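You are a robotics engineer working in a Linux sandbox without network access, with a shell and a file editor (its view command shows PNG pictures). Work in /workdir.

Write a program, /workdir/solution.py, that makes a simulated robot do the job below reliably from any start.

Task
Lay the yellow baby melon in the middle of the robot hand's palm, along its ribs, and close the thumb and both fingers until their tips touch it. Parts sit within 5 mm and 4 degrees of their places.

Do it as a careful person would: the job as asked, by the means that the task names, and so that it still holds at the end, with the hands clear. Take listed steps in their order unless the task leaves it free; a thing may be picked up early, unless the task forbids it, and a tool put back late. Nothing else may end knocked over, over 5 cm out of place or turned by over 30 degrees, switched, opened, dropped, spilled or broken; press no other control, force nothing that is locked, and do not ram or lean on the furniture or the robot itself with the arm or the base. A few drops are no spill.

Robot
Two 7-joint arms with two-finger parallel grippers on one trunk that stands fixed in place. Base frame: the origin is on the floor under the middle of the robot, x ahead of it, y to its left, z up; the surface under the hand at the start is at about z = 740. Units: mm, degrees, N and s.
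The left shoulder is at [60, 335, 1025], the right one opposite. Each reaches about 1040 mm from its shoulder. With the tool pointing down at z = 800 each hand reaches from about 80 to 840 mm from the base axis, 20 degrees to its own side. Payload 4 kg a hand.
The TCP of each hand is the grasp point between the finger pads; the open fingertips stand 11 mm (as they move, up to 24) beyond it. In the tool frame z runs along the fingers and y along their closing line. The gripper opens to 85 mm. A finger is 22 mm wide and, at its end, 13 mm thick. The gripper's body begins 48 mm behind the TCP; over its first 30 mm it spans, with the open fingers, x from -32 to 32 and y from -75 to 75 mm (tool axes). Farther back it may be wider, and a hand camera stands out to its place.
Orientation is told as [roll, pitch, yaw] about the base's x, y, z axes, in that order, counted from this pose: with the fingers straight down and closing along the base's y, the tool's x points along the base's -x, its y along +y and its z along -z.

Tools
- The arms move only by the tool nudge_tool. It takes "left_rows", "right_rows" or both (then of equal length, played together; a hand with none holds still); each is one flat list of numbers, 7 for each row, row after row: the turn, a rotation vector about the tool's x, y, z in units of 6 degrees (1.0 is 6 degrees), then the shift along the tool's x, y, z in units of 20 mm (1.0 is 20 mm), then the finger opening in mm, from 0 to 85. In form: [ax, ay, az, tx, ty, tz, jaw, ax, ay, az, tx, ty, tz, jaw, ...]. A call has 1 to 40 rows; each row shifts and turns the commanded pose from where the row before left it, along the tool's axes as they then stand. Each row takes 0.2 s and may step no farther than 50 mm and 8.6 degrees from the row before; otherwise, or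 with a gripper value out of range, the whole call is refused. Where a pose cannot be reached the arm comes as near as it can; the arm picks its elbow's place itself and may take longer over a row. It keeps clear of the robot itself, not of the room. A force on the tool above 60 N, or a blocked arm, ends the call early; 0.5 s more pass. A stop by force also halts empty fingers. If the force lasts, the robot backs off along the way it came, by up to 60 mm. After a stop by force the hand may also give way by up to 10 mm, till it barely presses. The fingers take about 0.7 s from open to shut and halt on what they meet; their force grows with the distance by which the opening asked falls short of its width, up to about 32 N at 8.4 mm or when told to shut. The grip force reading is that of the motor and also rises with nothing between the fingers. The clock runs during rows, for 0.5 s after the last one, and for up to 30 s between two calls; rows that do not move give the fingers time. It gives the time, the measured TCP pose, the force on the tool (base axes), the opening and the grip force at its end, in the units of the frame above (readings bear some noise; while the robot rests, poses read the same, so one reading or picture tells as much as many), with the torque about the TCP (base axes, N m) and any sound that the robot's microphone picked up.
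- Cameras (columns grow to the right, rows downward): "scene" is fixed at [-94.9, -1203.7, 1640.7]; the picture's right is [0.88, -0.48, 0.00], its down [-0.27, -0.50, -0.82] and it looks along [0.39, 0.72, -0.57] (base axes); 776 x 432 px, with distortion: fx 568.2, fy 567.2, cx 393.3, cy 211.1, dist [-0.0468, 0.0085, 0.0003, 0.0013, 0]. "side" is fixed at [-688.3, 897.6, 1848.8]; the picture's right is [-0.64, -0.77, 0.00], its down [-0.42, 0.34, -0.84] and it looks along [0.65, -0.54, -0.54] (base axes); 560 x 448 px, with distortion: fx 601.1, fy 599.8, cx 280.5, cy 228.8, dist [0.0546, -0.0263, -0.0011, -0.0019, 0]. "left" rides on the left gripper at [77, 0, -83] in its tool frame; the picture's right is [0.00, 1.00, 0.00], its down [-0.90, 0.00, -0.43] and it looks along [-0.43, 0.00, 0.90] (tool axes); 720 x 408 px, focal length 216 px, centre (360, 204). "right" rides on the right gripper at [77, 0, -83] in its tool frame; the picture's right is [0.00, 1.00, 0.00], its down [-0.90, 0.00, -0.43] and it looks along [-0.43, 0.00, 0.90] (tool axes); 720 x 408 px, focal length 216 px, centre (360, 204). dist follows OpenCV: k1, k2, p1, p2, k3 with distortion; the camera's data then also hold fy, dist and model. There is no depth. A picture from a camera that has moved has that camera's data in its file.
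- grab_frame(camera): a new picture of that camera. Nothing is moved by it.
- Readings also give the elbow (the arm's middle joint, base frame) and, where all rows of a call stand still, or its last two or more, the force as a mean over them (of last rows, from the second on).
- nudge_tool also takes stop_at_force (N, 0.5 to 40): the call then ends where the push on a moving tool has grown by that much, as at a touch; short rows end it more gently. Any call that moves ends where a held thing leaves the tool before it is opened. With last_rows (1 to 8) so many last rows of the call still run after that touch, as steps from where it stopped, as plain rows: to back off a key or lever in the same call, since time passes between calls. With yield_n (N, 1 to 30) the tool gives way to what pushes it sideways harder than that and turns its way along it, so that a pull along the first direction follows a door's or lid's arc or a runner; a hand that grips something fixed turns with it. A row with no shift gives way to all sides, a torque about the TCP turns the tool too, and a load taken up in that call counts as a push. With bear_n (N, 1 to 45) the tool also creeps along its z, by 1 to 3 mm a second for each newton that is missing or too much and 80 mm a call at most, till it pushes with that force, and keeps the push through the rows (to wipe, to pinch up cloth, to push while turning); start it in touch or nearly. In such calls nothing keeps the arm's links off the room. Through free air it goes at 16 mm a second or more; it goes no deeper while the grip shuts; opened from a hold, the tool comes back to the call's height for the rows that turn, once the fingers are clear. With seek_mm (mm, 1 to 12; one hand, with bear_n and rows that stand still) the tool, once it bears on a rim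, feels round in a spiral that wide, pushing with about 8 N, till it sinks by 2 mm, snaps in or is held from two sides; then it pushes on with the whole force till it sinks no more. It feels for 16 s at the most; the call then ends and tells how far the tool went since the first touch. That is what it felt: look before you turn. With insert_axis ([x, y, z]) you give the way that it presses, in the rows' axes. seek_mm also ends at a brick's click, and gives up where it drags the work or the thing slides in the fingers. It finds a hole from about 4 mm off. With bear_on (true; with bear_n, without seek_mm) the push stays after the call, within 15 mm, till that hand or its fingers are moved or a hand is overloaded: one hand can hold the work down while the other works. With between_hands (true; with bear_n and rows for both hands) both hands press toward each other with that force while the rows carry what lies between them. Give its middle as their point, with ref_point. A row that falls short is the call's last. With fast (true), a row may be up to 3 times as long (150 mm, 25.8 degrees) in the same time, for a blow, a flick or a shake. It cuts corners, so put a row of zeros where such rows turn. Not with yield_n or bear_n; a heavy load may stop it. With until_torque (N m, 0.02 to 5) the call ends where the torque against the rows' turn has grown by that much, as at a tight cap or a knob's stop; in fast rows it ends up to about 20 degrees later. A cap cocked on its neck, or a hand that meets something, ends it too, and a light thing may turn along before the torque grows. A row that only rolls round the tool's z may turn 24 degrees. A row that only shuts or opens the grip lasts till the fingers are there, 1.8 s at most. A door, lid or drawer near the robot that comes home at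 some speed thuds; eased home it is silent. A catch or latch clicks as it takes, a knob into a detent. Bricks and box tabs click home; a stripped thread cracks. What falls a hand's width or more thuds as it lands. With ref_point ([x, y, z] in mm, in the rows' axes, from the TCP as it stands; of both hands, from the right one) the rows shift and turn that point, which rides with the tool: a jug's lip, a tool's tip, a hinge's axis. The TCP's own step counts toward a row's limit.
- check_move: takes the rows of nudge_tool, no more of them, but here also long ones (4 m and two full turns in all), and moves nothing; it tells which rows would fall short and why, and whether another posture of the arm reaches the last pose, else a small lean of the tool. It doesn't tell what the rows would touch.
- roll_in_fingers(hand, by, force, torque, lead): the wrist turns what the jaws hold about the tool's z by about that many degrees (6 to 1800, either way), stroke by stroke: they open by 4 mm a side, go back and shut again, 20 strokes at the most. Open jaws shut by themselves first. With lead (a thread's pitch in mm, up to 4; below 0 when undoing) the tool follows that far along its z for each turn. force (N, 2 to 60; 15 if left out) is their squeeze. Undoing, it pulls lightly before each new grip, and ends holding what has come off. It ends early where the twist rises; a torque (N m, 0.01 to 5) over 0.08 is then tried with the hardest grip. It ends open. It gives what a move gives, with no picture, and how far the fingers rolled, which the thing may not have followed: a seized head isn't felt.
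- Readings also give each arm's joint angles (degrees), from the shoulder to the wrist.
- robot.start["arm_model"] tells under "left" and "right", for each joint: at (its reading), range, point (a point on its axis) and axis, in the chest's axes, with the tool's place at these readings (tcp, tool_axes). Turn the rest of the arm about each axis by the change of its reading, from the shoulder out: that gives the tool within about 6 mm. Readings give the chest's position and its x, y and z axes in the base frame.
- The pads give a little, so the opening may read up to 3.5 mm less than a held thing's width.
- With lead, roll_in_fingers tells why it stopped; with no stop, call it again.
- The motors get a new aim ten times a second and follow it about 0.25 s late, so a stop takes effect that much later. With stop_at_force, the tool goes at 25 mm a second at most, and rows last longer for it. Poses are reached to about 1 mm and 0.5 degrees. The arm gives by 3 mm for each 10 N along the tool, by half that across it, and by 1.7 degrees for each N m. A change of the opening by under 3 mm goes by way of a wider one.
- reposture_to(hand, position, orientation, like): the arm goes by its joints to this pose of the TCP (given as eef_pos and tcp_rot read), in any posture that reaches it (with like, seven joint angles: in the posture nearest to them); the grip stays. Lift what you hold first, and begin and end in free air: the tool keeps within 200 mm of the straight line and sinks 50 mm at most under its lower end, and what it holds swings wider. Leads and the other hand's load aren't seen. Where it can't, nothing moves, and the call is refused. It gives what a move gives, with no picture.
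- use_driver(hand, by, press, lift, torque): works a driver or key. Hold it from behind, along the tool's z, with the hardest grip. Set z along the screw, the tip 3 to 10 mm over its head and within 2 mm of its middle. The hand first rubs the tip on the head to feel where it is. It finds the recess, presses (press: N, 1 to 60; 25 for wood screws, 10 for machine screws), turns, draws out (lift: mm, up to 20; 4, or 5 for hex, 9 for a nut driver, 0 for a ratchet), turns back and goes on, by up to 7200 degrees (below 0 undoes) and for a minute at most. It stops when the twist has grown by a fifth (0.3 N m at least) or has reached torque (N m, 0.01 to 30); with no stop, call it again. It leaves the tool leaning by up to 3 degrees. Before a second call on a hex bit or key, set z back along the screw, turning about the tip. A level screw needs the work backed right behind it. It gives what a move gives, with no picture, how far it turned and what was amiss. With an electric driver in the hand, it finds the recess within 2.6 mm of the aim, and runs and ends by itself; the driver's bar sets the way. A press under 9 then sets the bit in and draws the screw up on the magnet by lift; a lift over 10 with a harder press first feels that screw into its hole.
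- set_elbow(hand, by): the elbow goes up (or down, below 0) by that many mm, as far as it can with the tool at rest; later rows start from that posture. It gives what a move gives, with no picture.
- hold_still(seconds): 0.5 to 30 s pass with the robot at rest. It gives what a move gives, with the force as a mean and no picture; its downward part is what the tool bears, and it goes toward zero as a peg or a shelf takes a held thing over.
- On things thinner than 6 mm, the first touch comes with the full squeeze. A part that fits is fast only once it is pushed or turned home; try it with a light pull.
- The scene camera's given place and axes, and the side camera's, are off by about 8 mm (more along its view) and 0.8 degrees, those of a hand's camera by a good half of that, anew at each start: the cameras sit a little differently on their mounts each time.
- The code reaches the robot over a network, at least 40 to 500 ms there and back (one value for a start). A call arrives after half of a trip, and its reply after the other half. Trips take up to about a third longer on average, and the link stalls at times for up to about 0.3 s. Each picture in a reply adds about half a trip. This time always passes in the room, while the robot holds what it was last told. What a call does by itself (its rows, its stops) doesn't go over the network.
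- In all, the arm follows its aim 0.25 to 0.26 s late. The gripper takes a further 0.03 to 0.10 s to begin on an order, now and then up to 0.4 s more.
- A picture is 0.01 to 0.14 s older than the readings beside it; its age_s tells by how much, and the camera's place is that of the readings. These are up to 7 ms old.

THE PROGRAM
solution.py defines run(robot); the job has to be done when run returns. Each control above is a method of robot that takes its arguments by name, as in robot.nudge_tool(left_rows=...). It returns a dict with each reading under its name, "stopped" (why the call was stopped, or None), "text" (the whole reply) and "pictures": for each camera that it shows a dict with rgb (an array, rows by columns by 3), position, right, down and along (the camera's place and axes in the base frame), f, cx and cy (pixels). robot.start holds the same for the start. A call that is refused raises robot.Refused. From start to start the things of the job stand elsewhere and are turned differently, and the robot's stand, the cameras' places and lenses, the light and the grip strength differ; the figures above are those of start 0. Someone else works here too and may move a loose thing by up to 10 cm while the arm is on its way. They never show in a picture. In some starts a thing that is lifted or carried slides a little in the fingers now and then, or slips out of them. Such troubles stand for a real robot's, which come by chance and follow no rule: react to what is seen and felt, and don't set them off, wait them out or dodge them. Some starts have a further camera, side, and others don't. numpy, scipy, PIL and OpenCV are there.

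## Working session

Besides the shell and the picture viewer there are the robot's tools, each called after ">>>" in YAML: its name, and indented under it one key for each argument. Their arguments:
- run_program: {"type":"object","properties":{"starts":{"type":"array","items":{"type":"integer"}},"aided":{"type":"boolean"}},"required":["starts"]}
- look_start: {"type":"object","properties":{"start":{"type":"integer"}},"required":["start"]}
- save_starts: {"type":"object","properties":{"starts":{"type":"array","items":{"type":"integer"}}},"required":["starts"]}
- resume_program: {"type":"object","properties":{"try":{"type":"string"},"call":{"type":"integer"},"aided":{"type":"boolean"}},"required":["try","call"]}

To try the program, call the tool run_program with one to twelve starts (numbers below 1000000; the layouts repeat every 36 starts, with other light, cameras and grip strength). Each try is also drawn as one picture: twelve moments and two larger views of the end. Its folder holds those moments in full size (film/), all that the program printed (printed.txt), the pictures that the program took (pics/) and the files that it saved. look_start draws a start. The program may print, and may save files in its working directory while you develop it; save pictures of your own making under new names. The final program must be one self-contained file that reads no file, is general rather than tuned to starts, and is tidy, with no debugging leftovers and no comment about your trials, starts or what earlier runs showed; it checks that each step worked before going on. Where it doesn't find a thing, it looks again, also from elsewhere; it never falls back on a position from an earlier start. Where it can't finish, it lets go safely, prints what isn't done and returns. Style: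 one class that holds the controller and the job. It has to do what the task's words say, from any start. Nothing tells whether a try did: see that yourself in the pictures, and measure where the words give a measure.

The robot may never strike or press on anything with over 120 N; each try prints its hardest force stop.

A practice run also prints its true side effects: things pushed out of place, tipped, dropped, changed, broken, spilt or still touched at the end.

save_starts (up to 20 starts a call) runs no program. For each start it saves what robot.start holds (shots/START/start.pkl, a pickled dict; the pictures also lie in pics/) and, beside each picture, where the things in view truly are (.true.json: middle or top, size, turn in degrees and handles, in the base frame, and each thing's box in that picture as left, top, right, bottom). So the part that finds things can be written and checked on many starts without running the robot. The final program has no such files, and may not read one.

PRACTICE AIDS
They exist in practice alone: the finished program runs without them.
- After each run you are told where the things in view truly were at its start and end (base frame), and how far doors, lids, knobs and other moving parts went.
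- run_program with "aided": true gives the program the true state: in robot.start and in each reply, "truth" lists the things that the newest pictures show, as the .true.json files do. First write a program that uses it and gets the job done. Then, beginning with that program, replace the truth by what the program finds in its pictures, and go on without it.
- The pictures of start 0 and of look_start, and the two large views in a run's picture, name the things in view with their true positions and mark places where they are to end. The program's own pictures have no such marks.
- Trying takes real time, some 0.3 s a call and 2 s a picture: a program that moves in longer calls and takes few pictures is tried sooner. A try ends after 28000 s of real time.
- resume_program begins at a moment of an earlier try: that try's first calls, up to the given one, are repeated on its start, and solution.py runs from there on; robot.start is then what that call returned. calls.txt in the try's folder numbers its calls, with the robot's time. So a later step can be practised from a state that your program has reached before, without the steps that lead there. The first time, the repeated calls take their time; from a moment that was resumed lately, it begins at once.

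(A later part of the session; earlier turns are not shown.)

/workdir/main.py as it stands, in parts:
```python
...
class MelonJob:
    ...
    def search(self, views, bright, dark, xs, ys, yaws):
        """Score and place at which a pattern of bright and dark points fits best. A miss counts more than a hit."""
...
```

>>> run_program:
  starts: [2222,9871,41006,96543,164820,297531,410259,523697,648112,771903,886420,934567]

```text
start 2222: the program ran to its end; ended at 137 s after 84 calls; force stops 0; side effects: rig melon on the floor; picture: runs/027_start2222/film.png
truly, at the start (base frame, mm): baby melon middle [330.0, 124.0, 767.0], turned -14.0 degrees; robot back finger middle [437.0, -250.0, 826.0], turned to -0.0 degrees (shut 0.0, open 96.0); robot front finger middle [402.0, -250.0, 826.0], turned to -0.0 degrees (shut 0.0, open 96.0); robot thumb middle [420.0, -90.0, 826.0], turned to -0.0 degrees (shut 0.0, open 96.0); leaflet middle [725.0, -326.0, 873.0], turned -84.0 degrees; melon rest middle [390.0, 80.0, 744.0], turned -90.0 degrees
truly, at the end (base frame, mm): baby melon middle [170.0, -232.0, 27.0], turned 129.0 degrees; robot front finger middle [402.0, -250.0, 826.0], turned to -0.0 degrees (shut 0.0, open 96.0); robot back finger middle [437.0, -250.0, 826.0], turned to -0.0 degrees (shut 0.0, open 96.0)
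truly, parts that move: robot back finger turns from 0 (shut) to 96 (open) degrees: -0 at the start, -0 to -0 on the way, -0 at the end; robot front finger turns from 0 (shut) to 96 (open) degrees: -0 at the start, -0 to -0 on the way, -0 at the end; robot thumb turns from 0 (shut) to 96 (open) degrees: -0 at the start, -0 to -0 on the way, -0 at the end
The melon slipped out of the fingers.
Stopped: the melon was not found. Not done: lay the melon in the palm, close the thumb, close the front finger, close the back finger.

start 9871: the program ran to its end; ended at 283 s after 142 calls; force stops 0; side effects: none; picture: runs/027_start9871/film.png
truly, at the start (base frame, mm): baby melon middle [251.0, 206.0, 767.0], turned 78.0 degrees; robot back finger middle [387.0, -150.0, 826.0], turned to -0.0 degrees (shut 0.0, open 96.0); robot front finger middle [352.0, -150.0, 826.0], turned to -0.0 degrees (shut 0.0, open 96.0); robot thumb middle [370.0, 10.0, 826.0], turned to -0.0 degrees (shut 0.0, open 96.0); melon rest middle [340.0, 180.0, 744.0], turned -90.0 degrees; leaflet middle [647.0, -315.0, 873.0], turned -88.0 degrees
truly, at the end (base frame, mm): baby melon middle [368.0, -70.0, 851.0], turned 0.0 degrees; leaflet middle [647.0, -315.0, 873.0], turned -88.0 degrees; robot front finger middle [352.0, -112.0, 851.0], turned to 80.3 degrees (shut 0.0, open 96.0); robot back finger middle [387.0, -111.0, 851.0], turned to 81.2 degrees (shut 0.0, open 96.0)
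truly, parts that move: robot back finger turns from 0 (shut) to 96 (open) degrees: -0 at the start, -0 to 81.5 on the way, 81.2 at the end; robot front finger turns from 0 (shut) to 96 (open) degrees: -0 at the start, -0 to 80.5 on the way, 80.3 at the end; robot thumb turns from 0 (shut) to 96 (open) degrees: -0 at the start, -0 to 81.1 on the way, 80.9 at the end
The melon lies in the palm, and the thumb and both fingers touch it.

start 41006: the program ran to its end; ended at 302 s after 166 calls; force stops 0; side effects: none; picture: runs/027_start41006/film.png
truly, at the start (base frame, mm): baby melon middle [251.0, 56.0, 767.0], turned -112.0 degrees; robot back finger middle [387.0, -200.0, 826.0], turned to -0.0 degrees (shut 0.0, open 96.0); robot front finger middle [352.0, -200.0, 826.0], turned to -0.0 degrees (shut 0.0, open 96.0); robot thumb middle [370.0, -40.0, 826.0], turned to -0.0 degrees (shut 0.0, open 96.0); leaflet middle [701.0, -376.0, 873.0], turned -100.0 degrees; melon rest middle [340.0, 130.0, 744.0], turned -90.0 degrees
truly, at the end (base frame, mm): baby melon middle [371.0, -120.0, 851.0], turned 179.0 degrees; robot front finger middle [352.0, -161.0, 851.0], turned to 81.1 degrees (shut 0.0, open 96.0); robot back finger middle [387.0, -161.0, 851.0], turned to 80.5 degrees (shut 0.0, open 96.0)
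truly, parts that move: robot back finger turns from 0 (shut) to 96 (open) degrees: -0 at the start, -0 to 80.6 on the way, 80.5 at the end; robot front finger turns from 0 (shut) to 96 (open) degrees: -0 at the start, -0 to 81.2 on the way, 81.1 at the end; robot thumb turns from 0 (shut) to 96 (open) degrees: -0 at the start, -0 to 81.5 on the way, 80.8 at the end
The melon slipped out of the fingers.
The melon lies in the palm, and the thumb and both fingers touch it.

start 96543: the program ran to its end; ended at 287 s after 142 calls; force stops 0; side effects: none; picture: runs/027_start96543/film.png
truly, at the start (base frame, mm): baby melon middle [258.0, 143.0, 767.0], turned -97.0 degrees; robot back finger middle [388.0, -200.0, 826.0], turned to -0.0 degrees (shut 0.0, open 96.0); robot front finger middle [353.0, -200.0, 826.0], turned to -0.0 degrees (shut 0.0, open 96.0); robot thumb middle [370.0, -40.0, 826.0], turned to -0.0 degrees (shut 0.0, open 96.0); melon rest middle [340.0, 130.0, 744.0], turned -90.0 degrees
truly, at the end (base frame, mm): baby melon middle [370.0, -119.0, 851.0], turned -180.0 degrees; robot front finger middle [353.0, -161.0, 851.0], turned to 81.3 degrees (shut 0.0, open 96.0); robot back finger middle [388.0, -161.0, 851.0], turned to 81.4 degrees (shut 0.0, open 96.0)
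truly, parts that move: robot back finger turns from 0 (shut) to 96 (open) degrees: -0 at the start, -0 to 81.9 on the way, 81.4 at the end; robot front finger turns from 0 (shut) to 96 (open) degrees: -0 at the start, -0 to 81.6 on the way, 81.3 at the end; robot thumb turns from 0 (shut) to 96 (open) degrees: -0 at the start, -0 to 80.2 on the way, 80.2 at the end
The melon lies in the palm, and the thumb and both fingers touch it.

start 164820: the program ran to its end; ended at 282 s after 139 calls; force stops 0; side effects: none; picture: runs/027_start164820/film.png
truly, at the start (base frame, mm): baby melon middle [489.0, 31.0, 767.0], turned -162.0 degrees; robot back finger middle [387.0, -200.0, 826.0], turned to -0.0 degrees (shut 0.0, open 96.0); robot front finger middle [352.0, -200.0, 826.0], turned to -0.0 degrees (shut 0.0, open 96.0); robot thumb middle [370.0, -40.0, 826.0], turned to -0.0 degrees (shut 0.0, open 96.0); leaflet middle [598.0, -474.0, 873.0], turned -93.0 degrees; melon rest middle [340.0, 130.0, 744.0], turned -90.0 degrees
truly, at the end (base frame, mm): baby melon middle [371.0, -120.0, 851.0], turned -180.0 degrees; leaflet middle [598.0, -474.0, 873.0], turned -93.0 degrees; robot front finger middle [352.0, -161.0, 851.0], turned to 80.9 degrees (shut 0.0, open 96.0); robot back finger middle [387.0, -161.0, 851.0], turned to 80.6 degrees (shut 0.0, open 96.0)
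truly, parts that move: robot back finger turns from 0 (shut) to 96 (open) degrees: -0 at the start, -0 to 80.8 on the way, 80.6 at the end; robot front finger turns from 0 (shut) to 96 (open) degrees: -0 at the start, -0 to 81 on the way, 80.9 at the end; robot thumb turns from 0 (shut) to 96 (open) degrees: -0 at the start, -0 to 81.4 on the way, 80.8 at the end
The melon lies in the palm, and the thumb and both fingers touch it.

start 297531: the program ran to its end; ended at 374 s after 194 calls; force stops 0; side effects: none; picture: runs/027_start297531/film.png
truly, at the start (base frame, mm): baby melon middle [259.0, 143.0, 767.0], turned -97.0 degrees; robot back finger middle [387.0, -200.0, 826.0], turned to -0.0 degrees (shut 0.0, open 96.0); robot front finger middle [352.0, -200.0, 826.0], turned to -0.0 degrees (shut 0.0, open 96.0); robot thumb middle [370.0, -40.0, 826.0], turned to -0.0 degrees (shut 0.0, open 96.0); melon rest middle [340.0, 130.0, 744.0], turned -90.0 degrees; leaflet middle [742.0, -420.0, 873.0], turned -91.0 degrees
truly, at the end (base frame, mm): baby melon middle [369.0, -119.0, 851.0], turned -179.0 degrees; robot front finger middle [352.0, -161.0, 851.0], turned to 81.1 degrees (shut 0.0, open 96.0); robot back finger middle [387.0, -161.0, 851.0], turned to 81.7 degrees (shut 0.0, open 96.0)
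truly, parts that move: robot back finger turns from 0 (shut) to 96 (open) degrees: -0 at the start, -0 to 81.9 on the way, 81.7 at the end; robot front finger turns from 0 (shut) to 96 (open) degrees: -0 at the start, -0 to 81.1 on the way, 81.1 at the end; robot thumb turns from 0 (shut) to 96 (open) degrees: -0 at the start, -0 to 80.7 on the way, 80.1 at the end
The melon is not where it was.
The melon does not lie right in the palm yet.
The melon lies in the palm, and the thumb and both fingers touch it.

start 410259: the program ran to its end; ended at 312 s after 143 calls; force stops 0; side effects: none; picture: runs/027_start410259/film.png
truly, at the start (base frame, mm): baby melon middle [439.0, 185.0, 767.0], turned 69.0 degrees; robot back finger middle [387.0, -200.0, 826.0], turned to -0.0 degrees (shut 0.0, open 96.0); robot front finger middle [352.0, -200.0, 826.0], turned to -0.0 degrees (shut 0.0, open 96.0); leaflet middle [650.0, -273.0, 873.0], turned -70.0 degrees; robot thumb middle [370.0, -40.0, 826.0], turned to -0.0 degrees (shut 0.0, open 96.0); melon rest middle [340.0, 130.0, 744.0], turned -90.0 degrees
truly, at the end (base frame, mm): baby melon middle [371.0, -120.0, 851.0], turned -179.0 degrees; robot front finger middle [352.0, -161.0, 851.0], turned to 80.8 degrees (shut 0.0, open 96.0); robot back finger middle [387.0, -161.0, 851.0], turned to 80.6 degrees (shut 0.0, open 96.0)
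truly, parts that move: robot back finger turns from 0 (shut) to 96 (open) degrees: -0 at the start, -0 to 80.9 on the way, 80.6 at the end; robot front finger turns from 0 (shut) to 96 (open) degrees: -0 at the start, -0 to 80.9 on the way, 80.8 at the end; robot thumb turns from 0 (shut) to 96 (open) degrees: -0 at the start, -0 to 81.3 on the way, 80.9 at the end
The melon lies in the palm, and the thumb and both fingers touch it.

start 523697: the program ran to its end; ended at 300 s after 138 calls; force stops 0; side effects: none; picture: runs/027_start523697/film.png
truly, at the start (base frame, mm): baby melon middle [274.0, 31.0, 767.0], turned -131.0 degrees; robot back finger middle [388.0, -250.0, 826.0], turned to -0.0 degrees (shut 0.0, open 96.0); robot front finger middle [353.0, -250.0, 826.0], turned to -0.0 degrees (shut 0.0, open 96.0); leaflet middle [712.0, -428.0, 873.0], turned -107.0 degrees; melon rest middle [340.0, 80.0, 744.0], turned -90.0 degrees; robot thumb middle [370.0, -90.0, 826.0], turned to -0.0 degrees (shut 0.0, open 96.0)
truly, at the end (base frame, mm): baby melon middle [367.0, -172.0, 851.0], turned 0.0 degrees; robot front finger middle [353.0, -212.0, 851.0], turned to 79.4 degrees (shut 0.0, open 96.0); robot back finger middle [388.0, -211.0, 851.0], turned to 80.3 degrees (shut 0.0, open 96.0); robot thumb middle [370.0, -129.0, 851.0], turned to 82.0 degrees (shut 0.0, open 96.0)
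truly, parts that move: robot back finger turns from 0 (shut) to 96 (open) degrees: -0 at the start, -0 to 80.4 on the way, 80.3 at the end; robot front finger turns from 0 (shut) to 96 (open) degrees: -0 at the start, -0 to 79.5 on the way, 79.4 at the end; robot thumb turns from 0 (shut) to 96 (open) degrees: -0 at the start, -0 to 82.1 on the way, 82 at the end
The melon lies in the palm, and the thumb and both fingers touch it.

start 648112: the program ran to its end; ended at 280 s after 132 calls; force stops 0; side effects: none; picture: runs/027_start648112/film.png
truly, at the start (base frame, mm): baby melon middle [246.0, 12.0, 767.0], turned 83.0 degrees; robot back finger middle [387.0, -250.0, 826.0], turned to -0.0 degrees (shut 0.0, open 96.0); robot front finger middle [352.0, -250.0, 826.0], turned to -0.0 degrees (shut 0.0, open 96.0); robot thumb middle [370.0, -90.0, 826.0], turned to -0.0 degrees (shut 0.0, open 96.0); melon rest middle [340.0, 80.0, 744.0], turned -90.0 degrees; leaflet middle [681.0, -428.0, 873.0], turned -103.0 degrees
truly, at the end (base frame, mm): baby melon middle [369.0, -171.0, 851.0], turned 0.0 degrees; robot front finger middle [352.0, -212.0, 851.0], turned to 80.2 degrees (shut 0.0, open 96.0); robot back finger middle [387.0, -211.0, 851.0], turned to 80.9 degrees (shut 0.0, open 96.0); robot thumb middle [370.0, -129.0, 851.0], turned to 81.1 degrees (shut 0.0, open 96.0); leaflet middle [681.0, -428.0, 873.0], turned -103.0 degrees
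truly, parts that move: robot back finger turns from 0 (shut) to 96 (open) degrees: -0 at the start, -0 to 81 on the way, 80.9 at the end; robot front finger turns from 0 (shut) to 96 (open) degrees: -0 at the start, -0 to 80.3 on the way, 80.2 at the end; robot thumb turns from 0 (shut) to 96 (open) degrees: -0 at the start, -0 to 81.3 on the way, 81.1 at the end
The melon lies in the palm, and the thumb and both fingers touch it.

start 771903: the program ran to its end; ended at 176 s after 109 calls; force stops 0; side effects: rig melon is still touched; picture: runs/027_start771903/film.png
truly, at the start (base frame, mm): baby melon middle [259.0, 143.0, 767.0], turned -97.0 degrees; robot back finger middle [387.0, -200.0, 826.0], turned to -0.0 degrees (shut 0.0, open 96.0); robot front finger middle [352.0, -200.0, 826.0], turned to -0.0 degrees (shut 0.0, open 96.0); robot thumb middle [370.0, -40.0, 826.0], turned to -0.0 degrees (shut 0.0, open 96.0); melon rest middle [340.0, 130.0, 744.0], turned -90.0 degrees
truly, at the end (base frame, mm): baby melon middle [136.0, -95.0, 767.0], turned 179.0 degrees; robot front finger middle [352.0, -200.0, 826.0], turned to -0.0 degrees (shut 0.0, open 96.0); robot back finger middle [387.0, -200.0, 826.0], turned to -0.0 degrees (shut 0.0, open 96.0)
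truly, parts that move: robot back finger turns from 0 (shut) to 96 (open) degrees: -0 at the start, -0 to -0 on the way, -0 at the end; robot front finger turns from 0 (shut) to 96 (open) degrees: -0 at the start, -0 to -0 on the way, -0 at the end; robot thumb turns from 0 (shut) to 96 (open) degrees: -0 at the start, -0 to -0 on the way, -0 at the end
The melon is not where it was.
The melon slipped out of the fingers.
Stopped: the melon was not found. Not done: lay the melon in the palm, close the thumb, close the front finger, close the back finger.

start 886420: the program ran to its end; ended at 262 s after 133 calls; force stops 0; side effects: none; picture: runs/027_start886420/film.png
truly, at the start (base frame, mm): baby melon middle [300.0, 162.0, 767.0], turned -97.0 degrees; robot thumb middle [420.0, -90.0, 826.0], turned to -0.0 degrees (shut 0.0, open 96.0); robot back finger middle [437.0, -250.0, 826.0], turned to -0.0 degrees (shut 0.0, open 96.0); robot front finger middle [402.0, -250.0, 826.0], turned to -0.0 degrees (shut 0.0, open 96.0); melon rest middle [390.0, 80.0, 744.0], turned -90.0 degrees; leaflet middle [623.0, -364.0, 873.0], turned -79.0 degrees
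truly, at the end (base frame, mm): baby melon middle [418.0, -169.0, 851.0], turned 180.0 degrees; robot front finger middle [402.0, -211.0, 851.0], turned to 81.2 degrees (shut 0.0, open 96.0); robot back finger middle [437.0, -211.0, 851.0], turned to 81.8 degrees (shut 0.0, open 96.0); leaflet middle [623.0, -364.0, 873.0], turned -79.0 degrees; robot thumb middle [420.0, -128.0, 851.0], turned to 80.0 degrees (shut 0.0, open 96.0)
truly, parts that move: robot thumb turns from 0 (shut) to 96 (open) degrees: -0 at the start, -0 to 80 on the way, 80 at the end; robot back finger turns from 0 (shut) to 96 (open) degrees: -0 at the start, -0 to 82 on the way, 81.8 at the end; robot front finger turns from 0 (shut) to 96 (open) degrees: -0 at the start, -0 to 81.4 on the way, 81.2 at the end
The melon lies in the palm, and the thumb and both fingers touch it.

start 934567: the program ran to its end; ended at 328 s after 142 calls; force stops 0; side effects: none; picture: runs/027_start934567/film.png
truly, at the start (base frame, mm): baby melon middle [251.0, 206.0, 767.0], turned 78.0 degrees; robot thumb middle [370.0, 10.0, 826.0], turned to -0.0 degrees (shut 0.0, open 96.0); robot back finger middle [387.0, -150.0, 826.0], turned to -0.0 degrees (shut 0.0, open 96.0); robot front finger middle [352.0, -150.0, 826.0], turned to -0.0 degrees (shut 0.0, open 96.0); melon rest middle [340.0, 180.0, 744.0], turned -90.0 degrees
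truly, at the end (base frame, mm): baby melon middle [369.0, -69.0, 851.0], turned 0.0 degrees; leaflet middle [647.0, -315.0, 873.0], turned -88.0 degrees; robot front finger middle [352.0, -111.0, 851.0], turned to 81.2 degrees (shut 0.0, open 96.0); robot back finger middle [387.0, -111.0, 851.0], turned to 81.7 degrees (shut 0.0, open 96.0)
truly, parts that move: robot thumb turns from 0 (shut) to 96 (open) degrees: -0 at the start, -0 to 80.5 on the way, 80.1 at the end; robot back finger turns from 0 (shut) to 96 (open) degrees: -0 at the start, -0 to 82.1 on the way, 81.7 at the end; robot front finger turns from 0 (shut) to 96 (open) degrees: -0 at the start, -0 to 81.6 on the way, 81.2 at the end
The melon lies in the palm, and the thumb and both fingers touch it.
```

View /workdir/runs/027_start2222/film.png

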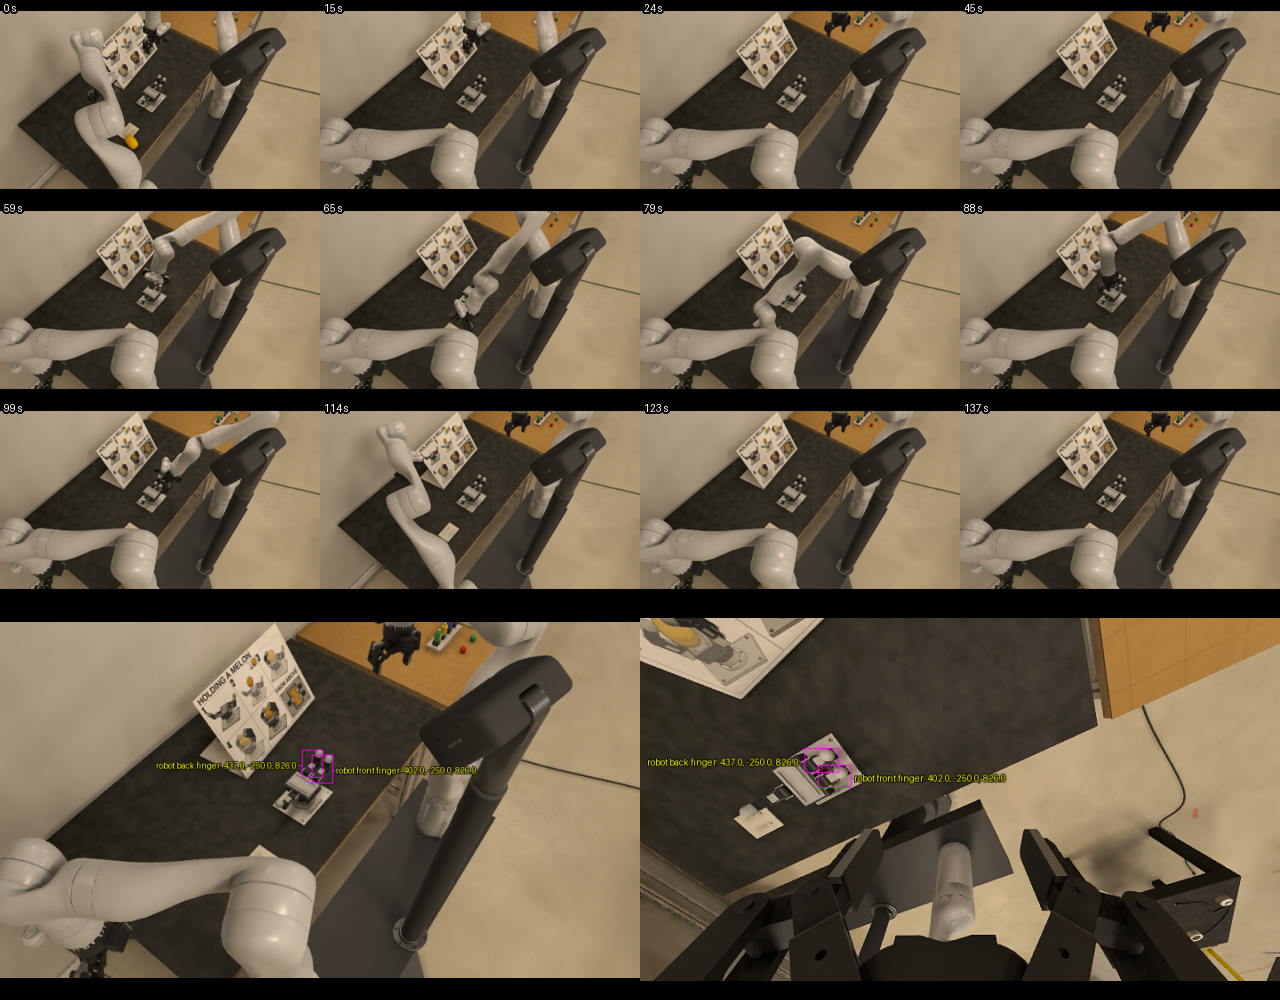

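View /workdir/runs/027_start771903/film.png

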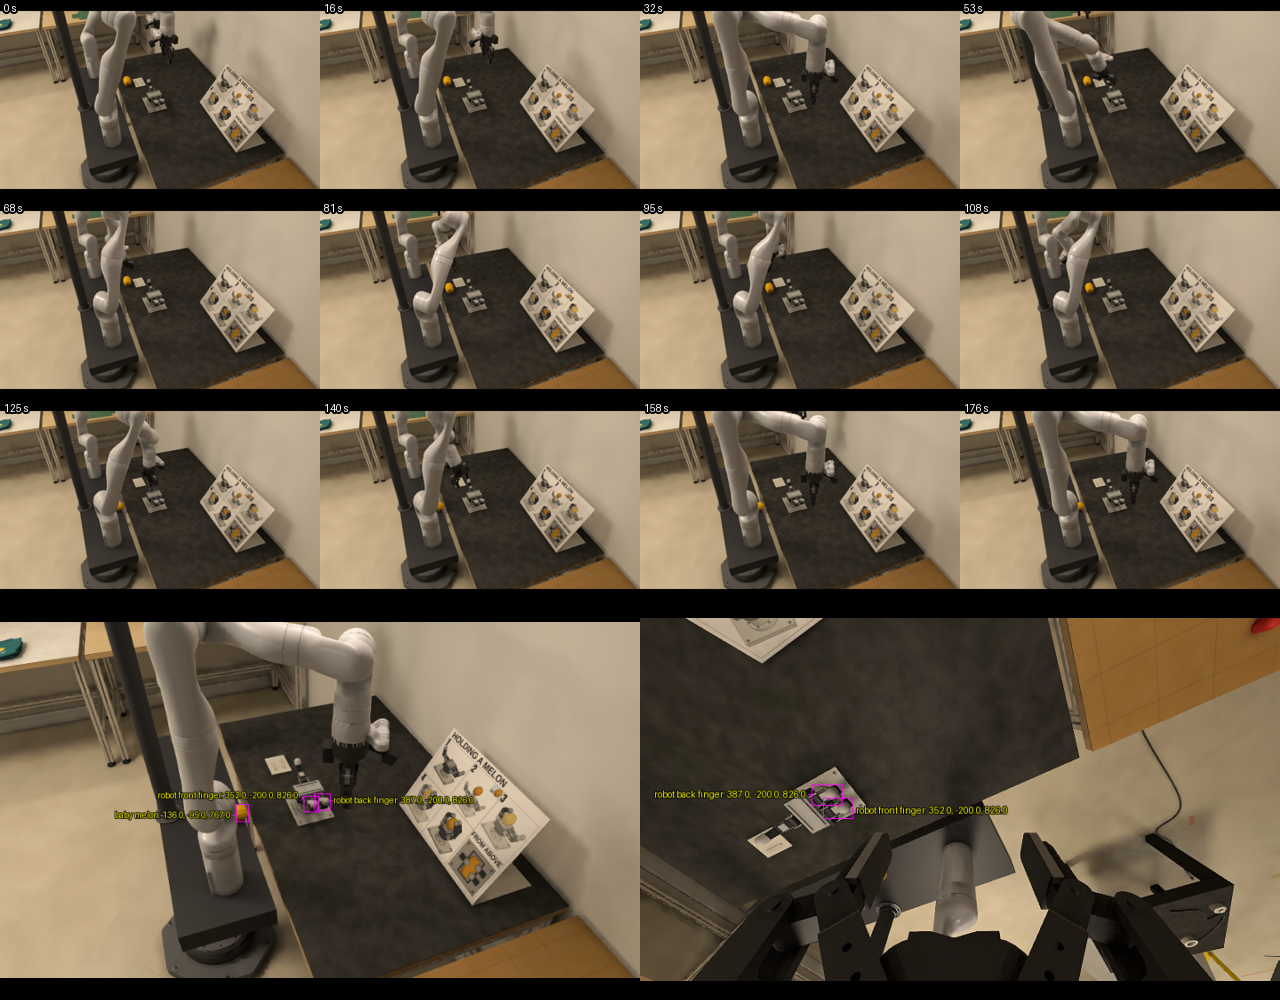

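```bash
cd /workdir && sed -n 34,50p runs/027_start2222/calls.txt | tr '\n' ';'; echo; sed -n 55,72p runs/027_start771903/calls.txt | tr '\n' ';'; echo; python - <<'E'
import glob,re
for d in sorted(glob.glob('runs/0*_start*')):
    try: L=open(d+'/log.txt').read().splitlines()
    except: continue
    for i,l in enumerate(L):
        if 'left the tool' in l:
            m=re.search(r't ([\d.]+) \w (\d+) (\[[^\]]+\]) (\[[^\]]+\])',l); row=re.search(r'row (\d+)',l)
            pos=[re.search(r'\(\[([-\d., ]+)\], ([-\d.]+), (\d+)',x) for x in L[max(0,i-12):i+14]]
            before=[p for p in pos[:min(12,i)] if p][-1]; after=[p for p in pos[min(12,i)+1:] if p]
            print(d[5:],'row',row and row.group(1),'/',m.group(2),'tcp',m.group(3),m.group(4),'from',before.group(1),'-> end',after[-1].group(1),after[-1].group(2))
E
```

```text
34 72.2 s check_move;35 73.8 s nudge_tool;36 74.7 s nudge_tool;37 74.8 s grab_frame;38 79.2 s nudge_tool;39 79.3 s grab_frame;40 81.0 s nudge_tool;41 82.4 s nudge_tool;42 82.7 s check_move;43 88.1 s nudge_tool;44 91.0 s nudge_tool;45 93.2 s nudge_tool;46 93.3 s check_move;47 95.8 s nudge_tool;48 95.9 s grab_frame;49 96.0 s check_move;50 99.3 s nudge_tool;
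55 100.7 s check_move;56 104.1 s nudge_tool;57 104.2 s grab_frame;58 108.4 s nudge_tool;59 108.5 s check_move;60 111.5 s nudge_tool;61 112.5 s nudge_tool;62 112.6 s grab_frame;63 117.1 s nudge_tool;64 117.2 s grab_frame;65 119.0 s nudge_tool;66 120.2 s nudge_tool;67 120.6 s check_move;68 124.8 s nudge_tool;69 128.0 s nudge_tool;70 130.2 s nudge_tool;71 130.3 s check_move;72 132.9 s nudge_tool;
011_start49 row 9 / 14 tcp [422.4, -77.0, 841.2] [0.2, -26.5, -179.7] from 381.0, -75.0, 767.0 -> end 401.0, -79.0, 767.0 -177.0
011_start66 row 10 / 10 tcp [429.0, -23.3, 943.7] [-0.1, -3.2, -179.7] from 421.0, -20.0, 851.0 -> end 386.0, -21.0, 851.0 -26.0
011_start66 row 10 / 10 tcp [384.8, -20.7, 943.7] [-0.1, 1.9, 154.2] from 386.0, -21.0, 851.0 -> end 601.0, 449.0, 27.0 5.0
013_start48 row 18 / 18 tcp [368.4, -125.4, 895.4] [0.4, 0.6, 179.9] from 501.0, 34.0, 768.0 -> end 550.0, -112.0, 766.0 14.0
015_start3 row 9 / 18 tcp [310.8, -38.0, 896.3] [0.9, 20.7, 125.9] from 287.0, -5.0, 828.0 -> end 295.0, -16.0, 766.0 100.0
016_start83 row 13 / 21 tcp [473.6, 44.3, 906.3] [0.4, -0.1, -142.4] from 514.0, 126.0, 797.0 -> end 496.0, 80.0, 767.0 51.0
016_start85 row 1 / 16 tcp [438.7, -75.6, 829.4] [-0.1, -45.3, -179.5] from 441.0, -84.0, 769.0 -> end 434.0, -78.0, 767.0 -180.0
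016_start96 row 8 / 21 tcp [448.9, -1.2, 869.8] [-0.1, 0.2, 100.2] from 467.0, 22.0, 797.0 -> end 416.0, -4.0, 766.0 86.0
018_start78 row 9 / 9 tcp [393.4, -57.8, 837.6] [0.0, -15.0, -106.2] from 389.0, -74.0, 767.0 -> end 387.0, -76.0, 767.0 71.0
018_start85 row 8 / 22 tcp [427.4, -50.4, 860.9] [-0.2, 0.1, -179.5] from 441.0, -10.0, 795.0 -> end 438.0, -43.0, 767.0 -178.0
```

```bash
cd /workdir && cat > o18.py <<'E'
import glob,re,numpy as np
out=[]
for d in sorted(glob.glob('runs/0*_start*')):
    try: L=open(d+'/log.txt').read().splitlines()
    except: continue
    def off(l):
        m=re.search(r't ([\d.]+) \w (\d+) (\[[^\]]+\]) (\[[^\]]+\]).* o ([\d.]+) .*\(\[([-\d., ]+)\], ([-\d.]+), (\d+)',l)
        return m and (np.array(eval(m.group(6)))-eval(m.group(3)),float(m.group(5)))
    for i,l in enumerate(L):
        if l.startswith('pick -> True'):
            a=off(L[i-2]); b=None
            for k in L[i+1:i+14]:
                o=off(k)
                if o and 45<o[1]<60 and 'stopped' not in k: b=o
                if k.startswith('lay ->'): break
            if a and b: out.append((round(b[0][2]-a[0][2],1),round(np.hypot(*b[0][:2])-np.hypot(*a[0][:2]),1),d[5:]))
out.sort(); print(len(out),out[:14],out[-4:])
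E
python o18.py; grep -n "def low_route" -A 9 main.py | head -12
```

```text
76 [(np.float64(-7.3), np.float64(1.7), '014_start61'), (np.float64(-6.8), np.float64(2.4), '016_start91'), (np.float64(-5.6), np.float64(3.2), '014_start62'), (np.float64(-4.0), np.float64(3.2), '014_start68'), (np.float64(-3.9), np.float64(0.9), '015_start11'), (np.float64(-1.4), np.float64(3.5), '013_start46'), (np.float64(-1.0), np.float64(-0.7), '016_start90'), (np.float64(-0.9), np.float64(-0.1), '012_start44'), (np.float64(-0.9), np.float64(1.0), '013_start43'), (np.float64(-0.8), np.float64(-0.5), '012_start41'), (np.float64(-0.8), np.float64(-0.3), '013_start37'), (np.float64(-0.8), np.float64(-0.1), '013_start39'), (np.float64(-0.8), np.float64(0.0), '010_start0'), (np.float64(-0.7), np.float64(0.1), '012_start66')] [(np.float64(0.8), np.float64(-0.0), '016_start87'), (np.float64(1.0), np.float64(-0.2), '013_start48'), (np.float64(1.0), np.float64(0.2), '016_start105'), (np.float64(1.1), np.float64(-0.2), '012_start51')]
237:    def low_route(self, hand, goal):
238-        """A way to the goal that keeps a held thing low and rises only for what stands in between."""
239-        start, balls = self.pose(hand), self.tool_balls(hand)
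240-        line = self.steps(start, self.route(hand, goal, 0), 18, 7)
241-        heights = [self.from_above((np.r_[position[:2], TABLE], rotation), balls)[0][2] for position, rotation in line]
242-        heights = maximum_filter1d(np.maximum(heights, min(start[0][2], goal[0][2])), 3)
243-        heights = np.minimum(np.maximum.accumulate(heights), np.maximum.accumulate(heights[::-1])[::-1])
244-        return [(np.r_[position[:2], z], rotation) for (position, rotation), z in zip(line, heights)] + [goal]
245-
246-    def travel(self, hand, ways):
```

```bash
cd /workdir && md5sum main.py solution.py main_v6.py && wc -l main.py && ls && sed -n 1,330p main.py
```

```text
9d87b080cea481d853228597d57abc93  main.py
9d87b080cea481d853228597d57abc93  solution.py
9d87b080cea481d853228597d57abc93  main_v6.py
966 main.py
a0.txt
a1.txt
ba.py
d134.png
dev.py
ed.py
endviews.png
lib.py
m134.png
main.py
main_v1.py
main_v2.py
main_v3.py
main_v4.py
main_v5.py
main_v6.py
mel.py
mont.py
noside.py
noside2.py
o1.py
o10.py
o11.py
o12.py
o13.py
o14.py
o15.py
o16.py
o17.py
o18.py
o2.py
o3.py
o4.py
o5.py
o6.py
o7.py
o8.py
o9.py
per.py
pf.sh
pics
runs
scen.py
shots
shw.py
sm.py
solution.py
stage.py
start0
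t1.py
t2.py
t3.py
t4.py
t5.py
t6.py
t7.py
t8.py
tab.py
v
zoom.py
"""Lay the baby melon in the robot hand's palm, then close the thumb and both fingers on it.

Lengths are in mm and angles in degrees. A pose is (position, rotation matrix), a way is a list of
poses. The "rig" is the robot hand on its plate: its frame lies on the table under the middle of the
palm, with x along the ribs and y toward the thumb. A "digit" is its thumb or one of its fingers.
"""
from itertools import chain, product

import cv2
import numpy as np
from numpy.linalg import norm
from scipy.ndimage import map_coordinates, maximum_filter1d
from scipy.optimize import least_squares
from scipy.spatial.transform import Rotation

HANDS = ("left", "right")
UP = np.array([0.0, 0.0, 1.0])
POINTING_DOWN = np.diag([-1.0, 1.0, -1.0])
TABLE = 740.0
WIDE, READY, SHUT = 85.0, 72.0, 0.0

MELON_HALF, MELON_RADIUS, MELON_POWER = 40.2, 26.5, 1.55
PAD, PLATE = (41.5, 27.0, 83.0), (60.0, 74.0, 9.0)
SEAT = np.array([0.0, 0.0, 111.0])
DIGITS = {"thumb": (0.0, 1), "front finger": (-17.5, -1), "back finger": (17.5, -1)}
TIP_RADIUS = 12.0
TRAVEL_ROOM = 20.0
WRIST_TO_TCP = 310.0


class MelonJob:
    """Controller, perception and steps of the job."""

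    def __init__(self, robot):
        self.robot = robot
        self.state = robot.start
        self.jaw = dict.fromkeys(HANDS, WIDE)
        self.mounts = {}
        self.hand = None
        self.rig = None
        self.leaflet = None
        self.melon = None
        self.grip = None
        self.blocked = 0
        self.angles = dict.fromkeys(DIGITS, 0.0)
        self.undone = ["lay the melon in the palm"] + [f"close the {name}" for name in DIGITS]
        self.joints = robot.start["arm_model"]
        self.first_views = [self.view(name, picture) for name, picture in robot.start["pictures"].items()]

    # Geometry

    @staticmethod
    def turn(vector):
        return Rotation.from_rotvec(vector, degrees=True).as_matrix()

    @staticmethod
    def direction(azimuth, elevation=0.0):
        a, e = np.radians([azimuth, elevation])
        return np.array([np.cos(a) * np.cos(e), np.sin(a) * np.cos(e), np.sin(e)])

    def attitude(self, heading, up=UP):
        """Tool rotation with this heading whose wrist lies in the direction `up` from the TCP."""
        up = up / norm(up)
        axis = np.cross(UP, up)
        swing = axis / max(norm(axis), 1e-9) * np.degrees(np.arctan2(norm(axis), up[2]))
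        return self.turn(swing) @ self.turn(heading * UP) @ POINTING_DOWN

    def heading(self, rotation):
        twist = self.attitude(0, -rotation[:, 2]).T @ rotation
        return np.degrees(np.arctan2(twist[0, 1], twist[0, 0]))

    def to_world(self, place, points):
        return place[:3] + np.asarray(points) @ self.turn(place[3] * UP).T

    def to_local(self, place, points):
        return (points - place[:3]) @ self.turn(place[3] * UP)

    def digit(self, name, angle):
        """Pivot, knuckle and middle of the tip in the rig's frame."""
        x, side = DIGITS[name]
        pivot = np.array([x, side * 46.0, 76.0])
        knuckle = pivot + 41 * self.direction(side * 90, angle)
        return pivot, knuckle, knuckle + 38 * self.direction(side * 90, angle + 60)

    @staticmethod
    def box_distance(points, low, high):
        excess = np.maximum(np.array(low) - points, points - np.array(high))
        return norm(np.maximum(excess, 0), axis=-1) + np.minimum(excess.max(-1), 0)

    @staticmethod
    def rod_distance(points, a, b, radius):
        along = np.clip((points - a) @ (b - a) / ((b - a) @ (b - a)), 0, 1)
        return norm(points - a - along[..., None] * (b - a), axis=-1) - radius

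    def rig_distance(self, points):
        """Distance to the rig of points in its frame."""
        boxes = [((-60, -74, 0), PLATE), ((-38, -38, 0), (38, 38, 55)), ((-44, -31, 55), (44, 31, 83))]
        rods = []
        for name, angle in self.angles.items():
            pivot, knuckle, tip = self.digit(name, angle)
            boxes.append((pivot - [14, 14, 12], pivot + [14, 14, 11]))
            rods += [(pivot, knuckle, 13), (knuckle, tip, 13)]
        return np.min([self.box_distance(points, *box) for box in boxes]
                      + [self.rod_distance(points, *rod) for rod in rods], axis=0)

    def leaflet_distance(self, points):
        """Distance to the leaning leaflet, less a margin for its rough place."""
        if self.leaflet is None:
            return np.full(points.shape[:-1], np.inf)
        x, y, z = np.moveaxis(self.to_local(self.leaflet, points), -1, 0)
        return np.max([abs(x) - 210, z - 265, y - 97, 0.45 * z - 0.89 * (y + 96)], axis=0) - 15

    @staticmethod
    def gripper_balls(opening):
        """Balls (x, y, z, radius) in the tool frame that cover the gripper, its camera and the wrist."""
        y = opening / 2 + 7.5
        z = np.sqrt(57.5 ** 2 - (y - 13.2) ** 2) - 77.5
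        links = [((y - 1, z + 4), (y - 1, z + 38), 5, 6.5), ((y, z), (y + 18, z - 6.5), 6, 8),
                 ((y, z), (13, -77.5), 13, 7), ((69, -36), (69, -92), 6, 8)]
        balls = [(i * x, j * a, b, radius) for start, end, x, radius in links
                 for a, b in np.linspace(start, end, 6) for i in (-1, 1) for j in (-1, 1)]
        balls += [(0, 0, back, 46) for back in range(-92, -340, -30)]
        return np.array(balls + [(85, 0, -103, 32), (-45, 0, -88, 22), (55, 0, -175, 48)])

    def rooms(self, poses, balls, around_melon=False):
        """For each pose, the least room that the balls leave to the table and what stands on it."""
        points = np.array([position + balls[:, :3] @ rotation.T for position, rotation in poses])
        distances = [points[..., 2] - TABLE, self.leaflet_distance(points)]
        if self.rig is not None:
            distances.append(self.rig_distance(self.to_local(self.rig, points)))
        if around_melon and self.melon is not None:
            centre, axis = self.melon
            distances.append(self.rod_distance(points, centre - 14 * axis, centre + 14 * axis, 28))
        return (np.min(distances, axis=0) - balls[:, 3]).min(1)

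    def clearance(self, way, balls, around_melon=False):
        return self.rooms(way[:1] + self.steps(way[0], way[1:], 10, 4), balls, around_melon).min()

    @staticmethod
    def melon_balls(centre, axis):
        return np.array([[*(centre + along * axis), MELON_RADIUS] for along in (-14, 0, 14)])

    def tool_balls(self, hand):
        balls = self.gripper_balls(self.state[f"{hand}_opening"])
        if self.grip is not None and hand == self.hand:
            return np.vstack([balls, self.melon_balls(*self.grip["melon"])])
        return balls

    # Motion

    def pose(self, hand):
        angles = Rotation.from_euler("xyz", self.state[f"{hand}_tcp_rot"], degrees=True)
        return np.array(self.state[f"{hand}_eef_pos"], float), angles.as_matrix() @ POINTING_DOWN

    def shoulder(self, hand):
        return np.array(self.state["chest position"]) + self.joints[hand]["point"][1]

    def bearing(self, hand, point):
        x, y, _ = point - self.shoulder(hand)
        return np.degrees(np.arctan2(y, x))

    @staticmethod
    def wrist(pose):
        return pose[0] - WRIST_TO_TCP * pose[1][:, 2]

    def wrist_twist(self, hand, pose):
        """The wrist's turn out of the middle of its range at this pose."""
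        return (self.heading(pose[1]) - self.bearing(hand, self.wrist(pose))) % 360 - 180

    def stretch(self, hand, pose):
        """The distance from shoulder to wrist at this pose."""
        return norm(self.wrist(pose) - self.shoulder(hand))

    def comfortable(self, hand, way):
        """Whether the way keeps wrist and elbow away from the ends of their ranges."""
        return abs(self.wrist_twist(hand, way[0])) <= 160 and all(280 < self.stretch(hand, pose) < 730 for pose in way)

    def steps(self, start, way, step, sweep):
        """The way, cut into shifts of at most `step` and turns of at most `sweep`."""
        poses = []
        for (p, a), (q, b) in zip([start] + way, way):
            vector = Rotation.from_matrix(a.T @ b).as_rotvec(degrees=True)
            count = int(np.ceil(max(1, norm(q - p) / step, norm(vector) / sweep)))
            poses += [(p + (q - p) * k / count, a @ self.turn(vector * k / count)) for k in range(1, count + 1)]
        return poses

    def rows(self, hand, start, poses):
        return [[*(Rotation.from_matrix(a.T @ b).as_rotvec(degrees=True) / 6), *(a.T @ (q - p) / 20), self.jaw[hand]]
                for (p, a), (q, b) in zip([start] + poses, poses)]

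    def play(self, hand, rows, **guards):
        """Run the rows; False if they were stopped."""
        for first in range(0, len(rows), 40):
            flat = [float(number) for row in rows[first:first + 40] for number in row]
            self.state = self.robot.nudge_tool(**{f"{hand}_rows": flat}, **guards)
            if self.state["stopped"]:
                return False
        return True

    def move(self, hand, way, step=30.0, start=None, still=0, **guards):
        """Follow the way; True if the tool arrived at its end."""
        start = start or self.pose(hand)
        rows = self.rows(hand, start, self.steps(start, way, step, 8))
        if not self.play(hand, rows + [[0] * 6 + [self.jaw[hand]]] * still, **guards):
            return False
        position, rotation = self.pose(hand)
        error = np.degrees(Rotation.from_matrix(rotation.T @ way[-1][1]).magnitude())
        return norm(position - way[-1][0]) < 10 and error < 4

    def set_jaw(self, hand, opening):
        if opening != self.jaw[hand]:
            self.jaw[hand] = opening
            self.play(hand, [[0] * 6 + [opening]] * 4)

    def reachable(self, hand, way):
        start = self.pose(hand)
        samples = way[::-(len(way) // 20 + 1)][::-1]
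        rows = self.rows(hand, start, self.steps(start, samples, 500, 60))
        reply = self.robot.check_move(**{f"{hand}_rows": [float(number) for row in rows for number in row]})
        return "would fall short" not in reply["text"]

    def route(self, hand, goal, height):
        """A way to the goal that crosses no lower than `height` and turns the wrist within its range."""
        start = self.pose(hand)
        ends = [np.r_[position[:2], max(position[2], TABLE + height)] for position, _ in (start, goal)]
        ups = [-start[1][:, 2], -goal[1][:, 2]]
        model = self.joints[hand]
        sense = -np.sign(np.dot(model["axis"][6], model["tool_axes"][2]))
        first, last = self.heading(start[1]), self.heading(goal[1])
        swing = (self.wrist_twist(hand, goal) - sense * self.state[f"{hand}_joint angles"][6]
                 + self.bearing(hand, self.wrist(goal)) - self.bearing(hand, self.wrist(start)))
        last += 360 * round((first + swing - last) / 360)
        shares = np.linspace(0, 1, 2 + int(abs(last - first) / 45))
        return [(ends[0] + k * (ends[1] - ends[0]),
                 self.attitude(first + k * (last - first), ups[0] + k * (ups[1] - ups[0]))) for k in shares] + [goal]

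    def low_route(self, hand, goal):
        """A way to the goal that keeps a held thing low and rises only for what stands in between."""
        start, balls = self.pose(hand), self.tool_balls(hand)
        line = self.steps(start, self.route(hand, goal, 0), 18, 7)
        heights = [self.from_above((np.r_[position[:2], TABLE], rotation), balls)[0][2] for position, rotation in line]
        heights = maximum_filter1d(np.maximum(heights, min(start[0][2], goal[0][2])), 3)
        heights = np.minimum(np.maximum.accumulate(heights), np.maximum.accumulate(heights[::-1])[::-1])
        return [(np.r_[position[:2], z], rotation) for (position, rotation), z in zip(line, heights)] + [goal]

    def travel(self, hand, ways):
        """Go to the beginning of the first way that is free and within reach, and return that way."""
        balls = self.tool_balls(hand)
        here = [self.pose(hand)]
        room = min(TRAVEL_ROOM, self.clearance(here, balls, True) - 1)
        for way in ways:
            if not self.comfortable(hand, way):
                continue
            paths = [self.route(hand, way[0], height) for height in (0, 200, 240, 330)]
            if self.grip is not None:
                paths.insert(0, self.low_route(hand, way[0]))
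            path = next((path for path in paths if self.clearance(here + path, balls, True) > room), None)
            if path and self.reachable(hand, path + way[1:]):
                if self.move(hand, path, step=35 if self.grip is None else 20):
                    return way
                if self.state["stopped"]:
                    return None
                here = [self.pose(hand)]
        return None

    def from_above(self, pose, balls, least=0.0):
        """The pose, raised by at least `least`, over which there is room to travel at any height."""
        poses = [(pose[0] + rise * UP, pose[1]) for rise in np.arange(least, 400, 6)]
        tight = np.flatnonzero(self.rooms(poses[:-1], balls, True) < TRAVEL_ROOM + 3)
        return poses[tight.max(initial=-1) + 1]

    def parking_pose(self, hand):
        shoulder = self.shoulder(hand)
        position = np.array([340.0, shoulder[1] + np.sign(shoulder[1]) * 140, TABLE + 360])
        return position, self.attitude(self.bearing(hand, position) + 180)

    def park(self, hand):
        goal = self.parking_pose(hand)
        if norm(self.pose(hand)[0] - goal[0]) > 20 and not self.travel(hand, [[goal]]):
            raise RuntimeError(f"the {hand} arm could not move out of the way")

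    def make_room(self, hand):
        """Park the arm that is not to work."""
        self.park(HANDS[1 - HANDS.index(hand)])

    def unwind(self, hand):
        """Bring the arm to its parking place with the elbow up and the wrist in the middle of its range."""
        position, rotation = self.pose(hand)
        self.move(hand, [(np.r_[min(position[0], 420), position[1], TABLE + 360], rotation)])
        position, rotation = self.parking_pose(hand)
        angles = Rotation.from_matrix(rotation @ POINTING_DOWN).as_euler("xyz", degrees=True)
        like = [self.bearing(hand, position) * self.joints[hand]["axis"][0][2], 0, 0, 95, 0, 85, 0]
        try:
            self.state = self.robot.reposture_to(hand=hand, position=position.tolist(), orientation=angles.tolist(),
                                                 like=[float(angle) for angle in like])
        except self.robot.Refused:
            self.park(hand)

    def strain(self, hand, *points):
        """How far the worst of the points is from the distance at which this arm works best."""
        return max(abs(norm((point - self.shoulder(hand))[:2]) - 470) for point in points)

    def better_hand(self, *points):
        return min(HANDS, key=lambda hand: self.strain(hand, *points))

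    # Pictures

    def view(self, name, picture):
        """A picture with its camera, the last row that the gripper leaves free and the table's colour."""
        view = {"name": name, "rgb": picture["rgb"].astype(np.float32), "origin": np.array(picture["position"], float),
                "axes": np.array([picture["right"], picture["down"], picture["along"]], float).T,
                "f": picture["f"], "middle": np.array([picture["cx"], picture["cy"]]) - 0.5,
                "last row": picture["rgb"].shape[0] - 2}
        if name in HANDS:
            position, rotation = self.pose(name)
            view["last row"] = self.project(view, position + rotation @ [12, 0, 16], np.zeros(6))[1]
        pixels = self.project(view, np.mgrid[260:720:15, -450:450:15, TABLE:TABLE + 1].reshape(3, -1).T)
        columns, rows = np.rint(pixels[self.inside(view, pixels)]).astype(int).T
        colours = view["rgb"][rows, columns] if len(rows) > 20 else view["rgb"][::8, ::8].reshape(-1, 3)
        view["table"] = np.median(colours[colours[:, 0] <= np.percentile(colours[:, 0], 70)], axis=0)
        return view

    def look(self, hand):
        return self.view(hand, self.robot.grab_frame(camera=hand)["pictures"][hand])

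    def camera(self, view, mount=None):
        """Place and axes of the camera, corrected by how it sits on its mount."""
        if mount is None:
            mount = self.mounts.get(view["name"], np.zeros(6))
        return view["origin"] + view["axes"] @ mount[3:], view["axes"] @ self.turn(mount[:3])
```

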